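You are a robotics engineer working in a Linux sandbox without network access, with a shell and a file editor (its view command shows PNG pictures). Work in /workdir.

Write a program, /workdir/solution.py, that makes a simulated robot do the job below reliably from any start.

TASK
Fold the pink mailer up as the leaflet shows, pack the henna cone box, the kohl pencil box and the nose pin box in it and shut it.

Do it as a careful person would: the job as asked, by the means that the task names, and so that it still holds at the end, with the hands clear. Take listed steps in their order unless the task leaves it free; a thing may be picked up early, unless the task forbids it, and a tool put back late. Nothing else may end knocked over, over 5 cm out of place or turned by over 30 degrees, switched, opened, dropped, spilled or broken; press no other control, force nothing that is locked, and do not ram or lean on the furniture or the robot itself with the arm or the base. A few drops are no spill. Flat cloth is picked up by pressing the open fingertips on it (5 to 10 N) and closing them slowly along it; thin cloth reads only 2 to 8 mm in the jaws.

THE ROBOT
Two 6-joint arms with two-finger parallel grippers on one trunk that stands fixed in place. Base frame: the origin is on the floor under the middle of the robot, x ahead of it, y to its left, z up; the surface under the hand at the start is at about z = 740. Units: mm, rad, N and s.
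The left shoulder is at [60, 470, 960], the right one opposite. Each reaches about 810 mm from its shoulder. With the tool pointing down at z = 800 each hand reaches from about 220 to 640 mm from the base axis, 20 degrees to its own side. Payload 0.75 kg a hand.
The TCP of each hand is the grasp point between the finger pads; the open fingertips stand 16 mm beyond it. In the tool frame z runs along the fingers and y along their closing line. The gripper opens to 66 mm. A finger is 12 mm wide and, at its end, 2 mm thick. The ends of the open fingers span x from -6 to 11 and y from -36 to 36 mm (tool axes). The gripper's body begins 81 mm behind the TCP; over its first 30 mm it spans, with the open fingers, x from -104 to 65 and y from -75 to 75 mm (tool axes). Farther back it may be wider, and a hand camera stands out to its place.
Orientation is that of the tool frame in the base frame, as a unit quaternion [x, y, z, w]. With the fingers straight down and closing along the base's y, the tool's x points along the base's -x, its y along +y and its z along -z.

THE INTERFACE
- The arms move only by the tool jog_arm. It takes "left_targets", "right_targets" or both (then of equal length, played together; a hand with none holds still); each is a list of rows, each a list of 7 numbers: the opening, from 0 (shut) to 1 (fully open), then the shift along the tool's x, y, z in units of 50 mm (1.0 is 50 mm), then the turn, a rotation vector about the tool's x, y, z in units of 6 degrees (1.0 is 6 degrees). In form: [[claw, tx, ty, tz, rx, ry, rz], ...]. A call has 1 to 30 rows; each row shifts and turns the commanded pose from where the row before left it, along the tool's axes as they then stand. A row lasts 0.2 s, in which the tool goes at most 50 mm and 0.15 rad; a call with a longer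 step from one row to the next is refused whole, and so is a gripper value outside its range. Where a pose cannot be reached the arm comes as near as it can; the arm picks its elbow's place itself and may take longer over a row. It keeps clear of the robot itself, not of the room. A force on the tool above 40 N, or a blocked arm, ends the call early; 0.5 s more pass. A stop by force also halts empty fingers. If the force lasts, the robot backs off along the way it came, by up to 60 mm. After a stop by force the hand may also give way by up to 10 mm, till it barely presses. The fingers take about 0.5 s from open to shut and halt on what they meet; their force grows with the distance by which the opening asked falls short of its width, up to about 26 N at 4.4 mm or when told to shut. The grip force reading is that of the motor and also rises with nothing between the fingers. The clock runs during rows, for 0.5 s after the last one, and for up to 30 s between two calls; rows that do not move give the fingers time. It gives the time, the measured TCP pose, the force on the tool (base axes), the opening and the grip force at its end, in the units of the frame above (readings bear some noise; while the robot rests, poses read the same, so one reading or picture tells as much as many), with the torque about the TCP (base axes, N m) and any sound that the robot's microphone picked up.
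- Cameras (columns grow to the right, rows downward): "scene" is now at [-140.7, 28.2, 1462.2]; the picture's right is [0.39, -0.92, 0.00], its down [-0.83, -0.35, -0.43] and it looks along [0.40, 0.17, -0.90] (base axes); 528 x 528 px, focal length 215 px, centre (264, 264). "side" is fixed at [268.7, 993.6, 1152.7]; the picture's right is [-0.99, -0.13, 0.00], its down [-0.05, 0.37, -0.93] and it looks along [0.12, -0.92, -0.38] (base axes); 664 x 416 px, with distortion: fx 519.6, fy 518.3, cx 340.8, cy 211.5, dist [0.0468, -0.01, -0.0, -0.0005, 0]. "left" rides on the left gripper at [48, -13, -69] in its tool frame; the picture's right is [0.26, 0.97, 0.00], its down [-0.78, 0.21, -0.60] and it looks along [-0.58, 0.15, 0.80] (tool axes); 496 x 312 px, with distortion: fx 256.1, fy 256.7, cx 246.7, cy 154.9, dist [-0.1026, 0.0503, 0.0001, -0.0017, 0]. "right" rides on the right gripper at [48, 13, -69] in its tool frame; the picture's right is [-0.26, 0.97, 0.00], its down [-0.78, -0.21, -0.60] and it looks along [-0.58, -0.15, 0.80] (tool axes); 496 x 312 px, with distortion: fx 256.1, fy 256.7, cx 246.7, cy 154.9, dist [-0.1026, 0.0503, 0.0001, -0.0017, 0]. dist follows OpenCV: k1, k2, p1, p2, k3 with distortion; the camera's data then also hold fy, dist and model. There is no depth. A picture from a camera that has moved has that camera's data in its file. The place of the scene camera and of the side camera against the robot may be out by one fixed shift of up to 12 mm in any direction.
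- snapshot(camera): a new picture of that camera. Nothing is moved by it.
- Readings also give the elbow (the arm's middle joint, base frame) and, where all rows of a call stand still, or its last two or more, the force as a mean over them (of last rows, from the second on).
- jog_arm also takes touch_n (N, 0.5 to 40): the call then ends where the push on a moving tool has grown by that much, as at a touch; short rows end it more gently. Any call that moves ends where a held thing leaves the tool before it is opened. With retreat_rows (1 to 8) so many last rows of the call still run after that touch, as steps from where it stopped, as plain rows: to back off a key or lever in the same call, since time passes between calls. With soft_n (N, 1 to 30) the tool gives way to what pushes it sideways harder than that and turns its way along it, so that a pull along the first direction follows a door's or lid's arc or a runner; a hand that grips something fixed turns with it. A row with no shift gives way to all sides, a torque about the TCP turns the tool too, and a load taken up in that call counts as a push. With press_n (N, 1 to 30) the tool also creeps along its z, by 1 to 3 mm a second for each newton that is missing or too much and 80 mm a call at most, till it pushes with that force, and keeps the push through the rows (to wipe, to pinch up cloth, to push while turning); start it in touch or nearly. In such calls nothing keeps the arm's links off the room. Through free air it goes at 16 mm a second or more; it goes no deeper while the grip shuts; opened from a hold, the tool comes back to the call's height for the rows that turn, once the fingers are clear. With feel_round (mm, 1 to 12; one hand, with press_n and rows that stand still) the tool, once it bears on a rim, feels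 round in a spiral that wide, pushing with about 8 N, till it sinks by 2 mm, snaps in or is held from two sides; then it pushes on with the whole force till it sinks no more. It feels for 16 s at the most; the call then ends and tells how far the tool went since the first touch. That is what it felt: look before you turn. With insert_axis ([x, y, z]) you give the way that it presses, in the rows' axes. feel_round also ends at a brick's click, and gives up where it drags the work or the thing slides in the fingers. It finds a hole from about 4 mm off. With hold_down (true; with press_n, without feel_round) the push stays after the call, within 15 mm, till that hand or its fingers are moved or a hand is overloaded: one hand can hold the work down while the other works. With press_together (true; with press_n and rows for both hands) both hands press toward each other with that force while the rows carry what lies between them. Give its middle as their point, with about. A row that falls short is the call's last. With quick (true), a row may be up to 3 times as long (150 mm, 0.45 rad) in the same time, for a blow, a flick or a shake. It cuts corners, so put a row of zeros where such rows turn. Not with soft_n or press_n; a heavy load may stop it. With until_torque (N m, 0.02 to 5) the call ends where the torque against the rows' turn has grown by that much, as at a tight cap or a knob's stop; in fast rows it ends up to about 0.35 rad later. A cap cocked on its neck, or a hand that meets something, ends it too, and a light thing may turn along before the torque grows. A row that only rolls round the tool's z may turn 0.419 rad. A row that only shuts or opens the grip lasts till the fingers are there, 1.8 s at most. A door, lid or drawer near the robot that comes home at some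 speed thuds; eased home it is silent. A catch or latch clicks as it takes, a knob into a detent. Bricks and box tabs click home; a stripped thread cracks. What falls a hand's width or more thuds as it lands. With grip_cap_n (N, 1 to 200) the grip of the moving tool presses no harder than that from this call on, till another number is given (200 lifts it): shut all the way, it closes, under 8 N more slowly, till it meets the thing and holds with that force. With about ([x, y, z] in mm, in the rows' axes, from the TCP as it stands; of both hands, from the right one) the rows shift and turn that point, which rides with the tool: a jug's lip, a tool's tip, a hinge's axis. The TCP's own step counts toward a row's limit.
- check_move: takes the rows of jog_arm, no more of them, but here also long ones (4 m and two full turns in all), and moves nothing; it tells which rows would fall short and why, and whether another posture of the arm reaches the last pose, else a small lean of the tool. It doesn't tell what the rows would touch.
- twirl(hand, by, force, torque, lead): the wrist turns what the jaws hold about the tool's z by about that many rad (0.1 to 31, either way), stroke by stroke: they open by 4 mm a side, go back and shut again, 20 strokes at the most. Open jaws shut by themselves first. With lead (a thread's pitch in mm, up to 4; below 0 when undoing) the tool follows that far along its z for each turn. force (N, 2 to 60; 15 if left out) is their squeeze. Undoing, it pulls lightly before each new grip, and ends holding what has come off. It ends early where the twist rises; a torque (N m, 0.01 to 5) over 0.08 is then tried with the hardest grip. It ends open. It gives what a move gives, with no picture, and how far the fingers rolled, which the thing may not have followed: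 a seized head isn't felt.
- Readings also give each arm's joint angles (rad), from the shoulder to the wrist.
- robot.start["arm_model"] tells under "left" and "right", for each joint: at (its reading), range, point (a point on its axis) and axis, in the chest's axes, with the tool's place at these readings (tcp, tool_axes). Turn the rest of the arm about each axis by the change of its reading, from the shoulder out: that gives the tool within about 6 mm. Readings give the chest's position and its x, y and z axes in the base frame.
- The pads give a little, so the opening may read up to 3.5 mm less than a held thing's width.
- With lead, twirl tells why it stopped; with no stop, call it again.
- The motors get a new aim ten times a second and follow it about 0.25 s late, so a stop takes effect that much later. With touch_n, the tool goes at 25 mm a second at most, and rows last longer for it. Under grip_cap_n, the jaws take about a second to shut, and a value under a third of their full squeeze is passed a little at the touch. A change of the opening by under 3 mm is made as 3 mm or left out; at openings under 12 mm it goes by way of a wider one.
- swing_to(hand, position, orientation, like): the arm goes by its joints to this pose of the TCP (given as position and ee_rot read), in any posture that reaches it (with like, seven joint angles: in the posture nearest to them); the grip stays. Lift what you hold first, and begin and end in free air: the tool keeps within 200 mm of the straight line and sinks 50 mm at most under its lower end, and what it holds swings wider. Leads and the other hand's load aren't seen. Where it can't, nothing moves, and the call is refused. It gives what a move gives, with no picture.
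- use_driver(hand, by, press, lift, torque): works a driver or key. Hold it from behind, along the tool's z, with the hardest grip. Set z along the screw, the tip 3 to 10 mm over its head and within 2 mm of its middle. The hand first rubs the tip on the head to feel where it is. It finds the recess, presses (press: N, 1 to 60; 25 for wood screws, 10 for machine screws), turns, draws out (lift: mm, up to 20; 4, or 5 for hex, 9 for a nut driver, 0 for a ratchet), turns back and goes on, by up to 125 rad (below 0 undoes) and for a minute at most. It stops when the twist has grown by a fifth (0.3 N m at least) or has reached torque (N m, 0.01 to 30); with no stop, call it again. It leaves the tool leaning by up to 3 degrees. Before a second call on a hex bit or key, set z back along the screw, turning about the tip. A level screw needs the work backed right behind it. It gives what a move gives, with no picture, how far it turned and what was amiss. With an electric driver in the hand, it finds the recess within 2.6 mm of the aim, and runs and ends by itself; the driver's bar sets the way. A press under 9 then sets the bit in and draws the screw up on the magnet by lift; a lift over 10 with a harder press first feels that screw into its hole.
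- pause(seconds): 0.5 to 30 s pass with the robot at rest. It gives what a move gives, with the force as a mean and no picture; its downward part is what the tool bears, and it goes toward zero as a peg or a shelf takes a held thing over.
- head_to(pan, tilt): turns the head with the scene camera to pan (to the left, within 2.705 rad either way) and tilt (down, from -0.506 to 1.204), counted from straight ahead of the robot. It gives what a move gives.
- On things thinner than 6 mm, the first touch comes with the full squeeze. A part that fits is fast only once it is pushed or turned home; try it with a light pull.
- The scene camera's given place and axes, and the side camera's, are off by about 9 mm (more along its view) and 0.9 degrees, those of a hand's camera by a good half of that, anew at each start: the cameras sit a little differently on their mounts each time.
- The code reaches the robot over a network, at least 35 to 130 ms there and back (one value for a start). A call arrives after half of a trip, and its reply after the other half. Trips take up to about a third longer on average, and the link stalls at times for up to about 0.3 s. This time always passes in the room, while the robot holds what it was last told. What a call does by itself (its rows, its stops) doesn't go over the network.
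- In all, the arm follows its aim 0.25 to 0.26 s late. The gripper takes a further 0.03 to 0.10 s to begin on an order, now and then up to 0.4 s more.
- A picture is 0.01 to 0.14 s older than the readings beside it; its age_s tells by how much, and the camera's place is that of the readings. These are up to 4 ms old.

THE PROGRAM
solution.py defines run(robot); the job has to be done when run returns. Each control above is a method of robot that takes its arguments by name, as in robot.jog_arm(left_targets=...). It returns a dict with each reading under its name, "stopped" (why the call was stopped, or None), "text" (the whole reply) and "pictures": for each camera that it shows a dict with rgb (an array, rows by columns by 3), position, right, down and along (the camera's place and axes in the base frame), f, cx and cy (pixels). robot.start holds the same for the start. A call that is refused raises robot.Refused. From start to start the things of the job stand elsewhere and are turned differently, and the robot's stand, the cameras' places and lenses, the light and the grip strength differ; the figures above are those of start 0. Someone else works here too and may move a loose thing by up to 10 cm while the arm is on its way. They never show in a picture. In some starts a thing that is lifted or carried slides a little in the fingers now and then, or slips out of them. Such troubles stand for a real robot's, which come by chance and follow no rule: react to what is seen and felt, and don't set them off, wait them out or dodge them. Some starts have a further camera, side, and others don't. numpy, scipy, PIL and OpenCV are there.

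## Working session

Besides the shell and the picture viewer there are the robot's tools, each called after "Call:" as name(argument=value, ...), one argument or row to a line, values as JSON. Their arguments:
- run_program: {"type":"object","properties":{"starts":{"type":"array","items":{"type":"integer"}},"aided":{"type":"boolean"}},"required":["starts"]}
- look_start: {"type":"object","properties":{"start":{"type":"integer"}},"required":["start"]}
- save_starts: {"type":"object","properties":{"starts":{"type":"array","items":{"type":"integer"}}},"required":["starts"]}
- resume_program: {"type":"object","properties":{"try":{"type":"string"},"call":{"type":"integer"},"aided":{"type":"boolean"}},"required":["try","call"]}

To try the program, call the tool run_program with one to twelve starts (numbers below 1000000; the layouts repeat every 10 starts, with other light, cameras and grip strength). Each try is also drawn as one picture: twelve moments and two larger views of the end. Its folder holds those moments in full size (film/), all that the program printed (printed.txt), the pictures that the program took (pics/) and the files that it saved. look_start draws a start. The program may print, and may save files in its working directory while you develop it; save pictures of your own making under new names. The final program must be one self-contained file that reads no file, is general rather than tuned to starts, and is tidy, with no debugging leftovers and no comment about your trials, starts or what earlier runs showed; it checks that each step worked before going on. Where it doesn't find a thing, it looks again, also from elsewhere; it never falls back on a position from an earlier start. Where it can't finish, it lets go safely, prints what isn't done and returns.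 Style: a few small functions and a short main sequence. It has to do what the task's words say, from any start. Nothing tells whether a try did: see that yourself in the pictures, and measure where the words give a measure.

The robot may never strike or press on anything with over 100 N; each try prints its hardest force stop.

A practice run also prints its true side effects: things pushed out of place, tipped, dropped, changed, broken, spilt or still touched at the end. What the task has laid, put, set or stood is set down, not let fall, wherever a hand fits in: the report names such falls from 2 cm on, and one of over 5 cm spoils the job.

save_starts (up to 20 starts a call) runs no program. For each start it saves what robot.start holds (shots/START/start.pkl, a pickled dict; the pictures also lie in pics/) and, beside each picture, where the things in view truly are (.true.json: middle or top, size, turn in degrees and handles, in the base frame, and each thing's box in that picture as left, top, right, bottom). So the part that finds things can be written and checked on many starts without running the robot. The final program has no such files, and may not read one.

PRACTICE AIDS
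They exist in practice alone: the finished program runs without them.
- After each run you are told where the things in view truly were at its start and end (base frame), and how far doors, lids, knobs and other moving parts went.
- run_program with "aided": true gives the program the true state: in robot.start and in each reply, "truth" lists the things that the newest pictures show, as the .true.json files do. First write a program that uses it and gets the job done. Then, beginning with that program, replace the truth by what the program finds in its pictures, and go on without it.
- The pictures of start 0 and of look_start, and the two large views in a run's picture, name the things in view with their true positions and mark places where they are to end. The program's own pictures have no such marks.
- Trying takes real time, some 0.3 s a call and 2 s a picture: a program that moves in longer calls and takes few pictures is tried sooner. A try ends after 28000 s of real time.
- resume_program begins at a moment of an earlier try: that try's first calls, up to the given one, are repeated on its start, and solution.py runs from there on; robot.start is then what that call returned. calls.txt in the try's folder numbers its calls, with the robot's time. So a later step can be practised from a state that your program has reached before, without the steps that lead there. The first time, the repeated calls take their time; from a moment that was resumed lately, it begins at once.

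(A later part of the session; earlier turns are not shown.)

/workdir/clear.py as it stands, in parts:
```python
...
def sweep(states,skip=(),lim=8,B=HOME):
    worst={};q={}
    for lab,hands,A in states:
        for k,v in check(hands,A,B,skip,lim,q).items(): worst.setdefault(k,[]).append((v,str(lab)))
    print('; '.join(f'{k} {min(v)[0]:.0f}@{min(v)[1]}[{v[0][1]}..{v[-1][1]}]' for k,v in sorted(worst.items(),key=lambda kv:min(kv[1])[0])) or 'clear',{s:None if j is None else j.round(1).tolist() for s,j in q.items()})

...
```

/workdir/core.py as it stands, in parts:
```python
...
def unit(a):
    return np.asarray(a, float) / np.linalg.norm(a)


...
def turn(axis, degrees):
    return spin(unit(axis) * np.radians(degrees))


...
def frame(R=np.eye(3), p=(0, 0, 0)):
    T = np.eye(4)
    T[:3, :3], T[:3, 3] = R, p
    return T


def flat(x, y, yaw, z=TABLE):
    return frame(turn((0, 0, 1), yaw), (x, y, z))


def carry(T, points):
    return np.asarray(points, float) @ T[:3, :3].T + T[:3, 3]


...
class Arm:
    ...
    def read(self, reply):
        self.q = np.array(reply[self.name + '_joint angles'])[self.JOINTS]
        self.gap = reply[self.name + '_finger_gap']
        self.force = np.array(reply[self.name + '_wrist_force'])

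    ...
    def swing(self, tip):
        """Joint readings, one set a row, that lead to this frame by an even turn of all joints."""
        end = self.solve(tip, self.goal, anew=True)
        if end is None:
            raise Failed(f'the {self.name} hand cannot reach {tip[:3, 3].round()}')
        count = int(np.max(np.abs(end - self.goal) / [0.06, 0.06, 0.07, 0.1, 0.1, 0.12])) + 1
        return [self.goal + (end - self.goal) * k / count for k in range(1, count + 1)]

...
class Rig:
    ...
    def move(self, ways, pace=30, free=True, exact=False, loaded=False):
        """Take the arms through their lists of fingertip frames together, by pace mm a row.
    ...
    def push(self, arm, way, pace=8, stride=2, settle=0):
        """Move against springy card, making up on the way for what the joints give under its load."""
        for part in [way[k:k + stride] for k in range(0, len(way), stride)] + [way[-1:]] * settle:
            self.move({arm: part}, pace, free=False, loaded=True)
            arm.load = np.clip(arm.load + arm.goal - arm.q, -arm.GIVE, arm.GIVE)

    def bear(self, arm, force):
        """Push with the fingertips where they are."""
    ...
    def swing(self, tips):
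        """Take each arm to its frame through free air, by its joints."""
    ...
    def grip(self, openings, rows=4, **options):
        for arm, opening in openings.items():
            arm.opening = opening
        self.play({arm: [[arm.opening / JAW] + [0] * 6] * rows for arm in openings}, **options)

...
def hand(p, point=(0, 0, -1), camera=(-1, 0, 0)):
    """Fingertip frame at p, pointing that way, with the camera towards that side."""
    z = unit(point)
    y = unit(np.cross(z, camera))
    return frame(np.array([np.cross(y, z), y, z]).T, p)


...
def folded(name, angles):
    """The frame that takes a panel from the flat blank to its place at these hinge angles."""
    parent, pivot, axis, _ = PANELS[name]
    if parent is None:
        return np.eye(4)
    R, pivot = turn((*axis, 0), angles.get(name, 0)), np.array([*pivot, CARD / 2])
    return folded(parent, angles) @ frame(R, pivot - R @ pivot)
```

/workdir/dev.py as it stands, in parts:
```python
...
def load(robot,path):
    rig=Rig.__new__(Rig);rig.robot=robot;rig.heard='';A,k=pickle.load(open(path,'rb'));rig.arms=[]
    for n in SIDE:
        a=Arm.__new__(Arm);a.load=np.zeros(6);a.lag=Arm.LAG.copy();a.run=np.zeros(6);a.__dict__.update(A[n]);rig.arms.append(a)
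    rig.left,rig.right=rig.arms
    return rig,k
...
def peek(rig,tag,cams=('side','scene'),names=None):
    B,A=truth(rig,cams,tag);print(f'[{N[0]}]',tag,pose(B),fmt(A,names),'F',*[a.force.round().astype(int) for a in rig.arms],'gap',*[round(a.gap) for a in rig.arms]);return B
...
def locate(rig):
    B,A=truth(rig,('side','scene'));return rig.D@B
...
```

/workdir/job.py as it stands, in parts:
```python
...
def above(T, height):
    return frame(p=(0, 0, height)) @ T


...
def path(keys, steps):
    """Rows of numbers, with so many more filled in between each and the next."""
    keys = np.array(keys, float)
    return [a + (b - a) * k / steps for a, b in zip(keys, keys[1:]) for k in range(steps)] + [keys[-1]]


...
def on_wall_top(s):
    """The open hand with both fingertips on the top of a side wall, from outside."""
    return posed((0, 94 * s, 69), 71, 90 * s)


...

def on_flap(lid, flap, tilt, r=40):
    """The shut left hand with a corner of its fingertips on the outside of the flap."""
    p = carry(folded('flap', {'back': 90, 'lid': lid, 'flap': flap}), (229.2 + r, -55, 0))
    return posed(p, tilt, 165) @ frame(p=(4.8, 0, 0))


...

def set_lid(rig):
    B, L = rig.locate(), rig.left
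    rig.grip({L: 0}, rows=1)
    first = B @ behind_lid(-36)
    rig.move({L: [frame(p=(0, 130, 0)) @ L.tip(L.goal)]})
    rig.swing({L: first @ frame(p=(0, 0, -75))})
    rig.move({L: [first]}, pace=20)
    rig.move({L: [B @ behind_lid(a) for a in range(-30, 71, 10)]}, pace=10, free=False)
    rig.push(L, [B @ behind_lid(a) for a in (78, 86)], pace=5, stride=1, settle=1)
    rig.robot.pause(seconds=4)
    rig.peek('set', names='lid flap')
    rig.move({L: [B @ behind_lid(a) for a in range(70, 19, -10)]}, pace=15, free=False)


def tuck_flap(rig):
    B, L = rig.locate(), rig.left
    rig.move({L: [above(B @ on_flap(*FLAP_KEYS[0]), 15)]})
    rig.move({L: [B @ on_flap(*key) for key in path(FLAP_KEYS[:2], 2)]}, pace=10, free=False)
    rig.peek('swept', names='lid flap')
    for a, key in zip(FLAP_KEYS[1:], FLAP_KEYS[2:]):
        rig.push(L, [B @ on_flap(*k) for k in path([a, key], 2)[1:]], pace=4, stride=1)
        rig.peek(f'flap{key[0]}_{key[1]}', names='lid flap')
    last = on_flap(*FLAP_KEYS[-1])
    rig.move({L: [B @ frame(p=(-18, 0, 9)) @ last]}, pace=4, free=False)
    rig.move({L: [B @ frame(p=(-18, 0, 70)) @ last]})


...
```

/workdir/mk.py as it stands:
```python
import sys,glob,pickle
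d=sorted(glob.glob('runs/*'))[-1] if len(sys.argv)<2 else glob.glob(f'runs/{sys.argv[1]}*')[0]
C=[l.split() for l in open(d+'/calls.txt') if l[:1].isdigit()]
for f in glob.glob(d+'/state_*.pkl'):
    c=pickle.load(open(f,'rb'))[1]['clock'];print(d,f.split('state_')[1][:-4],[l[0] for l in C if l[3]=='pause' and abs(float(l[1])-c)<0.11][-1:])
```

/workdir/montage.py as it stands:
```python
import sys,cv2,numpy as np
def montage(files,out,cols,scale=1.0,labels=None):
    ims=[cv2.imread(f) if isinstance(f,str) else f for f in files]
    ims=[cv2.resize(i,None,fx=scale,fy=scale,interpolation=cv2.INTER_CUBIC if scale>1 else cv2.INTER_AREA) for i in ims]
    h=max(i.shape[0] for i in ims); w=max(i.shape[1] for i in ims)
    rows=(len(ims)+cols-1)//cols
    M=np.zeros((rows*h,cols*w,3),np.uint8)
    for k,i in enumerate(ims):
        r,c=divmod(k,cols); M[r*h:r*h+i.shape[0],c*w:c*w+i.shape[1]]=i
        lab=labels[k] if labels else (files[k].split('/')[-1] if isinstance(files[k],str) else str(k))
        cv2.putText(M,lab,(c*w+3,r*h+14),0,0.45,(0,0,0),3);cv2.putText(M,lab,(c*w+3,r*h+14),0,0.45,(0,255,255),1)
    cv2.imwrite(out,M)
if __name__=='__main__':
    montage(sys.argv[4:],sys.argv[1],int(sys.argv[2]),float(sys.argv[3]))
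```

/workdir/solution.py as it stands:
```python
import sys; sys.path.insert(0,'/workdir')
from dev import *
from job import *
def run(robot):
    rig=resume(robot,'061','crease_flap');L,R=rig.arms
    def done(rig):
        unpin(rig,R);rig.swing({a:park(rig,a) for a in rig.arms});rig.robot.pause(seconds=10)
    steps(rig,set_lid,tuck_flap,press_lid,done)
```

Call:
resume_program(
  try="061_start16",
  call=753,
  aided=true,
)

```text
start 16: the program ran to its end; ended at 1244 s after 85 calls; force stops 0; side effects: none; picture: runs/064_start16/film.png
truly, at the start (base frame, mm): pink mailer middle [330.0, 42.0, 741.0], turned -94.0 degrees; henna cone box middle [614.0, 385.0, 749.0], turned -178.0 degrees; pink mailer inside top [334.0, 42.0, 743.0], turned -94.0 degrees; kohl pencil box middle [559.0, -178.0, 748.0], turned -93.0 degrees; nose pin box middle [668.0, -114.0, 749.0], turned 90.0 degrees; pink mailer left outer wall middle [339.0, 172.0, 741.0], turned to -0.0 degrees (shut 90.0, open 0.0); pink mailer left wall top middle [341.0, 207.0, 741.0], turned to 0.0 degrees (shut 90.0, open 0.0); pink mailer left front ear middle [252.0, 168.0, 741.0], turned to -0.0 degrees (shut 90.0, open 0.0); pink mailer left inner wall middle [343.0, 241.0, 741.0], turned to 0.0 degrees (shut 90.0, open 0.0); pink mailer left back ear middle [424.0, 157.0, 741.0], turned to 0.0 degrees (shut 90.0, open 0.0); pink mailer front wall middle [243.0, 48.0, 741.0], turned to -0.0 degrees (shut 90.0, open 0.0); pink mailer right outer wall middle [322.0, -87.0, 741.0], turned to -0.0 degrees (shut 90.0, open 0.0); pink mailer right front ear middle [236.0, -72.0, 741.0], turned to -0.0 degrees (shut 90.0, open 0.0); pink mailer right wall top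 middle [320.0, -122.0, 741.0], turned to 0.0 degrees (shut 90.0, open 0.0); pink mailer right inner wall middle [317.0, -156.0, 741.0], turned to 0.0 degrees (shut 90.0, open 0.0); pink mailer back wall middle [418.0, 37.0, 741.0], turned to -0.0 degrees (shut 90.0, open 0.0)
truly, at the end (base frame, mm): pink mailer middle [422.0, 29.0, 741.0], turned -110.0 degrees; henna cone box middle [614.0, 385.0, 749.0], turned -178.0 degrees; pink mailer inside top [426.0, 27.0, 743.0], turned -110.0 degrees; kohl pencil box middle [272.0, -388.0, 748.0], turned 90.0 degrees; nose pin box middle [668.0, -114.0, 749.0], turned 90.0 degrees; scrap tray middle [423.0, -320.0, 751.0], turned -90.0 degrees; pink mailer left lid wing middle [463.0, 106.0, 843.0], turned to 90.8 degrees (shut 90.0, open 0.0); pink mailer left wall top middle [455.0, 118.0, 805.0], turned to 74.8 degrees (shut 90.0, open 0.0); pierced copper dome middle [543.0, -350.0, 769.0], turned 90.0 degrees; pink mailer tuck flap middle [403.0, 36.0, 898.0], turned to 71.0 degrees (shut 90.0, open 0.0); pink mailer right lid wing middle [402.0, -56.0, 843.0], turned to 90.4 degrees (shut 90.0, open 0.0); pink mailer left outer wall middle [457.0, 121.0, 773.0], turned to 89.7 degrees (shut 90.0, open 0.0); pink mailer left inner wall middle [454.0, 115.0, 775.0], turned to 104.4 degrees (shut 90.0, open 0.0); incense burner middle [423.0, -550.0, 771.0], turned -90.0 degrees; pink mailer right wall top middle [389.0, -60.0, 805.0], turned to 78.4 degrees (shut 90.0, open 0.0); clay guard ring middle [543.0, -450.0, 749.0], turned 90.0 degrees
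truly, parts that move: pink mailer left outer wall turns from 90 (shut) to 0 (open) degrees: -0 at the start, -0 to 89.8 on the way, 89.7 at the end; pink mailer left wall top turns from 90 (shut) to 0 (open) degrees: 0 at the start, 0 to 74.8 on the way, 74.8 at the end; pink mailer left front ear turns from 90 (shut) to 0 (open) degrees: -0 at the start, -0 to -0 on the way, -0 at the end; pink mailer left inner wall turns from 90 (shut) to 0 (open) degrees: 0 at the start, 0 to 104.4 on the way, 104.4 at the end; pink mailer left back ear turns from 90 (shut) to 0 (open) degrees: 0 at the start, 0 to 0 on the way, 0 at the end; pink mailer front wall turns from 90 (shut) to 0 (open) degrees: -0 at the start, -0 to 90.7 on the way, 89.5 at the end; pink mailer right outer wall turns from 90 (shut) to 0 (open) degrees: -0 at the start, -0 to 90.2 on the way, 89.7 at the end; pink mailer right front ear turns from 90 (shut) to 0 (open) degrees: -0 at the start, -0 to -0 on the way, -0 at the end
[1] set [362.9  23.   -3. ] lid=85 flap=58 F [0 0 5] [ 2  0 23] gap 0 66
[2] == set_lid [362.8  22.9  -2.9] Rt=78 Rw=90 Ro=90 Ri=101 Lw=91 lid=50 Lt=75 flap=58 front=90 back=91 Lo=90 F [-4  1  1] [ 3  0 23] gap 0 66
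[3] swept [362.8  22.9  -2.9] flap=58 lid=50 F [0 0 2] [ 3  0 23] gap 0 66
[4] flap53_80 [362.8  22.9  -3. ] flap=71 lid=58 F [-2 -1  3] [ 2  0 23] gap 0 66
[5] flap54_90 [362.7  22.9  -3. ] flap=84 lid=59 F [-2 -1  2] [ 1  0 23] gap 0 66
[6] flap53_100 [362.9  23.   -3. ] flap=97 lid=60 F [-2 -2  2] [ 2 -1 22] gap 0 66
[7] flap53_110 [363.   22.9  -3. ] flap=110 lid=53 F [ 1 -6  0] [ 2 -1 23] gap 0 66
[8] flap61_111 [363.1  22.9  -3.1] flap=111 lid=51 F [-2 -1  3] [ 3 -1 24] gap 0 66
[9] flap68_110 [363.   23.1  -3. ] flap=111 lid=55 F [-3  3  8] [ 4  0 22] gap 0 66
[10] == tuck_flap [362.9  22.9  -3. ] Rt=78 Rw=90 Ro=90 Ri=101 flap=61 lid=39 front=90 back=89 Lw=91 Lt=75 Lo=90 F [-1  1 -2] [ 1 -2 24] gap 0 66
[11] lid70 [366.8  25.   -5.2] Rw=90 flap=117 lid=29 front=90 Lw=91 back=88 F [-1  0  4] [ 3  0 22] gap 0 66
[12] lid80 [366.9  25.1  -5.2] Rw=90 flap=119 lid=42 front=90 Lw=91 back=88 F [-2 -2  3] [ 2  1 23] gap 0 66
[13] lid88 [367.   25.1  -5.3] Rw=90 flap=122 front=90 lid=48 back=88 Lw=91 F [-2 -2  2] [ 2  0 22] gap 0 66
[14] lid92 [367.9  25.3  -5.9] Rw=90 flap=124 front=90 lid=52 back=88 Lw=91 F [-2 -2  3] [ 2  2 22] gap 0 66
[15] borne [368.4  25.4  -6.1] Rw=90 flap=120 front=90 lid=56 back=88 Lw=91 F [-2  0  3] [ 3  3 22] gap 0 66

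[16] == press_lid [369.   25.4  -6.4] Rt=78 flap=108 Ro=90 Ri=101 Rw=90 Rbe=90 lid=11 front=90 Lw=91 back=88 Lt=75 Li=104 F [-1 -1 -1] [ 1  0 23] gap 0 66
[17] == done [422.2  28.7 -20.3] Lw=91 Lt=75 flap=71 Rw=90 Lo=90 Li=104 Rt=78 Ro=90 F [ 4 -2  0] [ 0  0 -3] gap 0 66
```

```bash
cd /workdir
python - <<'E'
s=open('job.py').read()
i=s.index('def on_flap');j=s.index('def set_lid');k=s.index('def tuck_flap')
s=s[:i]+s[j:k]+'''def spanning(rear, front):
    """The left hand's frame and opening with its fingertips at these places."""
    across = unit(rear - front)
    tip = hand((rear + front) / 2, np.cross((0, 1, 0), across), (0, 1, 0)) @ frame(turn((0, -1, 0), 15))
    return tip @ frame(p=(0, 0, -1)), np.linalg.norm(rear - front)


def over_lid(lid, flap=None):
    """One fingertip on the lid; the other on the flap, or else clear of the front wall."""
    angles = {'back': 90, 'lid': lid, 'flap': flap or 0}
    rear = carry(folded('lid', angles), (229.2 - 33, -25, -0.5))
    return spanning(rear, carry(folded('flap', angles), (229.2 + 33, -25, 0)) if flap else rear - (61, 0, 12))


TUCK_KEYS = [(48, 60), (52, 80), (53, 96), (54, 110), (62, 111), (71, 108)]


def tuck_flap(rig):
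    B, L = rig.locate(), rig.left

    def at(*angles):
        tip, gap = over_lid(*angles)
        return B @ tip, gap
    rig.grip({L: at(*TUCK_KEYS[0])[1]}, rows=1)
    rig.move({L: [above(L.tip(L.goal), 25)]})
    rig.swing({L: above(at(*TUCK_KEYS[0])[0], 55)})
    rig.move({L: [at(*TUCK_KEYS[0])]}, pace=10)
    for a, key in zip(TUCK_KEYS, TUCK_KEYS[1:]):
        rig.push(L, [at(*k) for k in path([a, key], 2)[1:]], pace=4, stride=1)
        rig.peek(f'flap{key[0]}_{key[1]}', names='lid flap')
    for a in (72, 80, 86, 90, 92):
        rig.push(L, [at(a)], pace=4)
        rig.peek(f'lid{a}', names='lid flap front back')
    rig.bear(L, (0, 0, -14))
    rig.peek('borne', names='lid flap Lw Rw front back')
    print(rig.heard)
    rig.robot.pause(seconds=4)
    rig.move({L: [at(80)]}, pace=5, free=False)
    rig.move({L: [above(at(80)[0], 70)]})
'''
open('job.py','w').write(s)
E
cat > t9.py <<'E'
from clear import *
E={(w+' ear',t):90 for w in ('front','back') for t in (1,-1)}
A={'front':90,'back':90,'lid':-52,**E,**{(n,t):90 for n in ('outer','top','inner','wing') for t in (1,-1)}}
for B in (flat(361,19,-2),flat(378,10,3)):
  H={-1:(B@on_wall_top(-1),66)}
  K=[tuple(k) for k in path(TUCK_KEYS,2)]+[(a,) for a in (72,80,90)]
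  sweep([('up',{**H,1:(above(B@over_lid(*K[0])[0],55),60)},{**A,'lid':50,'flap':60})]+[(np.round(k),{**H,1:(B@over_lid(*k)[0],round(over_lid(*k)[1]))},{**A,'lid':k[0],'flap':(*k,95)[1]}) for k in K],skip=('Rtip','Rfin','/lid','/flap'),B=B,lim=30)
print(over_lid(54,110))
E
python t9.py; python mk.py; sed -i "s/resume(robot,'061','crease_flap')/resume(robot,'064','set_lid')/; s/steps(rig,set_lid,tuck_flap,press_lid/steps(rig,tuck_flap/" solution.py
```

```text
L jump -1@[72][[72]..[72]]; Ltip-/front 4@[ 71. 108.][[ 58. 110.]..[90]]; Lfin-/front 7@[ 71. 108.][[ 62. 111.]..[90]] {-1: [0.6, 0.7, 2.1, 2.0, 1.0, -2.8], 1: [1.1, 0.6, 1.5, -0.1, 0.7, -0.5]}
L jump -1@[72][[72]..[72]]; Ltip-/front 4@[ 71. 108.][[ 58. 110.]..[90]]; Lfin-/front 7@[ 71. 108.][[ 62. 111.]..[90]] {-1: [0.5, 0.7, 1.9, 1.8, 1.1, -2.6], 1: [1.1, 0.7, 1.4, -0.1, 0.7, -0.4]}
(array([[  0.1,   0.9,   0.3, -23.8],
       [  1. ,   0. ,  -0.3, -24.7],
       [ -0.2,   0.3,  -0.9, 105.4],
       [  0. ,   0. ,   0. ,   1. ]]), np.float64(40.724086780407916))
runs/064_start16 tuck_flap ['806']
runs/064_start16 done ['836']
runs/064_start16 set_lid ['771']
runs/064_start16 press_lid ['829']
```

Call:
resume_program(
  try="064_start16",
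  call=771,
  aided=true,
)

```text
start 16: the program ran to its end; ended at 1237 s after 59 calls; force stops 0; side effects: none; picture: runs/065_start16/film.png
truly, at the start (base frame, mm): pink mailer middle [330.0, 42.0, 741.0], turned -94.0 degrees; henna cone box middle [614.0, 385.0, 749.0], turned -178.0 degrees; pink mailer inside top [334.0, 42.0, 743.0], turned -94.0 degrees; kohl pencil box middle [559.0, -178.0, 748.0], turned -93.0 degrees; nose pin box middle [668.0, -114.0, 749.0], turned 90.0 degrees; pink mailer left outer wall middle [339.0, 172.0, 741.0], turned to -0.0 degrees (shut 90.0, open 0.0); pink mailer left wall top middle [341.0, 207.0, 741.0], turned to 0.0 degrees (shut 90.0, open 0.0); pink mailer left front ear middle [252.0, 168.0, 741.0], turned to -0.0 degrees (shut 90.0, open 0.0); pink mailer left inner wall middle [343.0, 241.0, 741.0], turned to 0.0 degrees (shut 90.0, open 0.0); pink mailer left back ear middle [424.0, 157.0, 741.0], turned to 0.0 degrees (shut 90.0, open 0.0); pink mailer front wall middle [243.0, 48.0, 741.0], turned to -0.0 degrees (shut 90.0, open 0.0); pink mailer right outer wall middle [322.0, -87.0, 741.0], turned to -0.0 degrees (shut 90.0, open 0.0); pink mailer right front ear middle [236.0, -72.0, 741.0], turned to -0.0 degrees (shut 90.0, open 0.0); pink mailer right wall top middle [320.0, -122.0, 741.0], turned to 0.0 degrees (shut 90.0, open 0.0); pink mailer right inner wall middle [317.0, -156.0, 741.0], turned to 0.0 degrees (shut 90.0, open 0.0); pink mailer back wall middle [418.0, 37.0, 741.0], turned to -0.0 degrees (shut 90.0, open 0.0)
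truly, at the end (base frame, mm): pink mailer middle [363.0, 23.0, 741.0], turned -93.0 degrees; henna cone box middle [614.0, 385.0, 749.0], turned -178.0 degrees; kohl pencil box middle [272.0, -388.0, 748.0], turned 90.0 degrees; nose pin box middle [668.0, -114.0, 749.0], turned 90.0 degrees; scrap tray middle [423.0, -320.0, 751.0], turned -90.0 degrees; pink mailer left wall top middle [368.0, 118.0, 805.0], turned to 74.8 degrees (shut 90.0, open 0.0); pink mailer left outer wall middle [369.0, 122.0, 773.0], turned to 89.8 degrees (shut 90.0, open 0.0); pink mailer left inner wall middle [368.0, 115.0, 775.0], turned to 104.4 degrees (shut 90.0, open 0.0); pierced copper dome middle [543.0, -350.0, 769.0], turned 90.0 degrees; pink mailer right wall top middle [358.0, -72.0, 805.0], turned to 78.5 degrees (shut 90.0, open 0.0); incense burner middle [423.0, -550.0, 771.0], turned -90.0 degrees; pink mailer right outer wall middle [358.0, -75.0, 773.0], turned to 89.7 degrees (shut 90.0, open 0.0); clay guard ring middle [543.0, -450.0, 749.0], turned 90.0 degrees; pink mailer right inner wall middle [358.0, -68.0, 775.0], turned to 100.7 degrees (shut 90.0, open 0.0); pink mailer right lid wing middle [359.0, -63.0, 779.0], turned to 90.5 degrees (shut 90.0, open 0.0); pink mailer lid middle [363.0, 23.0, 802.0], turned to 91.2 degrees (shut 90.0, open 0.0)
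truly, parts that move: pink mailer left outer wall turns from 90 (shut) to 0 (open) degrees: -0 at the start, -0 to 89.8 on the way, 89.8 at the end; pink mailer left wall top turns from 90 (shut) to 0 (open) degrees: 0 at the start, 0 to 74.8 on the way, 74.8 at the end; pink mailer left front ear turns from 90 (shut) to 0 (open) degrees: -0 at the start, -0 to -0 on the way, -0 at the end; pink mailer left inner wall turns from 90 (shut) to 0 (open) degrees: 0 at the start, 0 to 104.4 on the way, 104.4 at the end; pink mailer left back ear turns from 90 (shut) to 0 (open) degrees: 0 at the start, 0 to 0 on the way, 0 at the end; pink mailer front wall turns from 90 (shut) to 0 (open) degrees: -0 at the start, -0 to 90.3 on the way, 89.2 at the end; pink mailer right outer wall turns from 90 (shut) to 0 (open) degrees: -0 at the start, -0 to 90.3 on the way, 89.7 at the end; pink mailer right front ear turns from 90 (shut) to 0 (open) degrees: -0 at the start, -0 to -0 on the way, -0 at the end
[1] flap52_80 [362.8  23.   -3. ] flap=68 lid=56 F [ 4 -6 -1] [ 2  0 23] gap 53 66
[2] flap53_96 [362.8  23.   -3. ] flap=89 lid=59 F [ 0 -4  0] [ 3 -1 22] gap 48 66
[3] flap54_110 [362.9  22.9  -3. ] flap=105 lid=62 F [-1 -3  1] [ 3 -2 23] gap 42 66
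[4] flap62_111 [363.3  22.9  -3.2] flap=106 lid=71 F [-3  1  3] [ 3  0 23] gap 42 66
[5] flap71_108 [363.4  22.9  -3.2] flap=103 lid=77 F [-4  2  3] [ 1 -1 23] gap 42 66
[6] lid72 [363.3  23.1  -3.2] flap=99 lid=76 front=88 back=89 F [-2  3  0] [ 1  0 23] gap 63 66
[7] lid80 [363.3  23.   -3.2] flap=98 lid=78 front=89 back=89 F [0 0 4] [ 2  0 23] gap 63 66
[8] lid86 [363.4  23.   -3.2] flap=95 front=89 lid=84 back=91 F [1 1 4] [ 2 -1 23] gap 63 66
[9] lid90 [363.3  23.   -3.2] flap=91 front=89 lid=88 back=91 F [1 2 3] [ 2 -1 24] gap 63 66
[10] lid92 [363.3  23.   -3.2] front=89 flap=89 lid=91 back=91 F [0 1 4] [ 1  0 23] gap 63 66
[11] borne [363.3  22.9  -3.2] Rw=90 front=89 flap=88 lid=91 back=91 Lw=91 F [ 0 -1  9] [ 1  0 23] gap 63 66

[12] == tuck_flap [363.3  23.   -3.2] Rt=78 Rw=90 Ro=90 Ri=101 lid=91 flap=88 front=89 back=91 Lt=75 Lw=91 Li=104 Lo=90 F [ 0  0 -2] [ 1  0 24] gap 63 66
[13] == done [363.3  23.2  -3.2] Lt=75 Lo=90 Li=104 Lw=91 Rt=78 Ro=90 Ri=101 Rw=90 F [ 3 -2  1] [ 1  0 -2] gap 63 66
```

```bash
cd /workdir
cp job.py job_065.py; cp core.py core_065.py; cat lay.py | head -20; python - <<'E'
import json,glob,pickle
for s in range(10):
    T={}
    for f in glob.glob(f'/workdir/shots/{s}/pics/*.true.json')+glob.glob(f'/workdir/shots/{s+10}/pics/*.true.json'):
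        d=json.load(open(f))
        for t in (d if isinstance(d,list) else d.get('things',d.get('truth',[]))): T[t['name']]=t
    print(s,' | '.join(f"{n.split()[0][:6]} {t['centre'][0]:.0f},{t['centre'][1]:.0f},{t['yaw']:.0f}" for n,t in sorted(T.items()) if 'centre' in t and 'yaw' in t and (not n.startswith('pink') or n=='pink mailer') and abs(t['centre'][1])<700))
print({n:t.get('size') for n,t in T.items() if not n.startswith('pink')})
E
```

```text
from dev import *
import json,glob
from montage import montage
ims=[]
for s in range(10):
    st=pickle.load(open(f'shots/{s}/start.pkl','rb'));p=Picture(st['pictures']['scene'])
    T={}
    for f in glob.glob(f'shots/{s}/pics/*.true.json'):
        for t in json.load(open(f))['things']: T[t['name']]=t
    v=np.stack([plan_view(p,p.place,p.rgb[:,:,c],TABLE,2.5)[0] for c in (2,1,0)],-1)
    v=np.ascontiguousarray(np.nan_to_num(v)[::-1,::-1].astype(np.uint8))
    px=lambda q:np.int32([[(680-y)/2.5,(800-x)/2.5] for x,y in q])
    cv2.polylines(v,[px(OUTLINE+(345,15))],True,(255,0,0),1)
    ims.append(v)
    print(s,[(n[:5],t['centre'][:2],t['yaw']) for n,t in T.items() if 'size' in t and 'centre' in t and n[:5] in('pink ','henna','kohl ','nose ')],[(n,t['centre'],t['size']) for n,t in T.items() if 'size' in t and 'centre' in t and n[:5] not in('pink ','henna','kohl ','nose ')][:0])
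montage(ims,'v/a.png',3,1.0,[str(i) for i in range(10)])
0 henna 318,473,151 | kohl 429,-138,-61 | nose 543,-104,-55 | pink 354,168,-71
1 henna 597,389,56 | kohl 447,-253,32 | nose 592,-83,-147 | pink 310,72,-54
2 henna 608,468,-180 | kohl 442,-181,23 | nose 610,-107,-59 | pink 353,43,-121
3 henna 592,347,103 | kohl 602,-350,-88 | nose 503,-296,0 | pink 340,-124,-73
4 henna 564,334,-67 | kohl 605,-302,-153 | nose 474,-277,-56 | pink 342,54,-75
5 henna 349,485,52 | kohl 323,-151,146 | nose 515,-154,-10 | pink 317,130,-60
6 henna 614,385,-178 | incens 423,-550,-90 | kohl 559,-178,-93 | nose 668,-114,90 | pink 330,42,-94 | steel 543,-650,90
7 henna 363,471,-127 | kohl 346,-159,-115 | nose 580,-183,-66 | pink 291,118,-97
8 henna 606,277,-106 | kohl 584,-280,-86 | nose 356,-233,-170 | pink 354,17,-116
9 henna 440,471,-11 | kohl 581,-70,104 | nose 451,-140,-161 | pink 297,85,-77
{'henna cone box': [125.0, 40.0, 18.0], 'kohl pencil box': [130.0, 28.0, 16.0], 'nose pin box': [55.0, 45.0, 18.0]}
```

```bash
cd /workdir && python - <<'E'
import pickle,cv2,numpy as np
im=[]
for s in (0,1,2,3,5,7,14,18,19):
    st=pickle.load(open(f'shots/{s}/start.pkl','rb'));p=st['pictures']['scene']['rgb'][150:370,130:470,::-1]
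    p=cv2.resize(p,None,fx=1.6,fy=1.6,interpolation=cv2.INTER_CUBIC);cv2.putText(p,str(s),(5,15),0,0.6,(0,255,255),2);im.append(p)
cv2.imwrite('v/a.png',np.vstack([np.hstack(im[k:k+3]) for k in (0,3,6)]))
E
```

```text
(no output)
```

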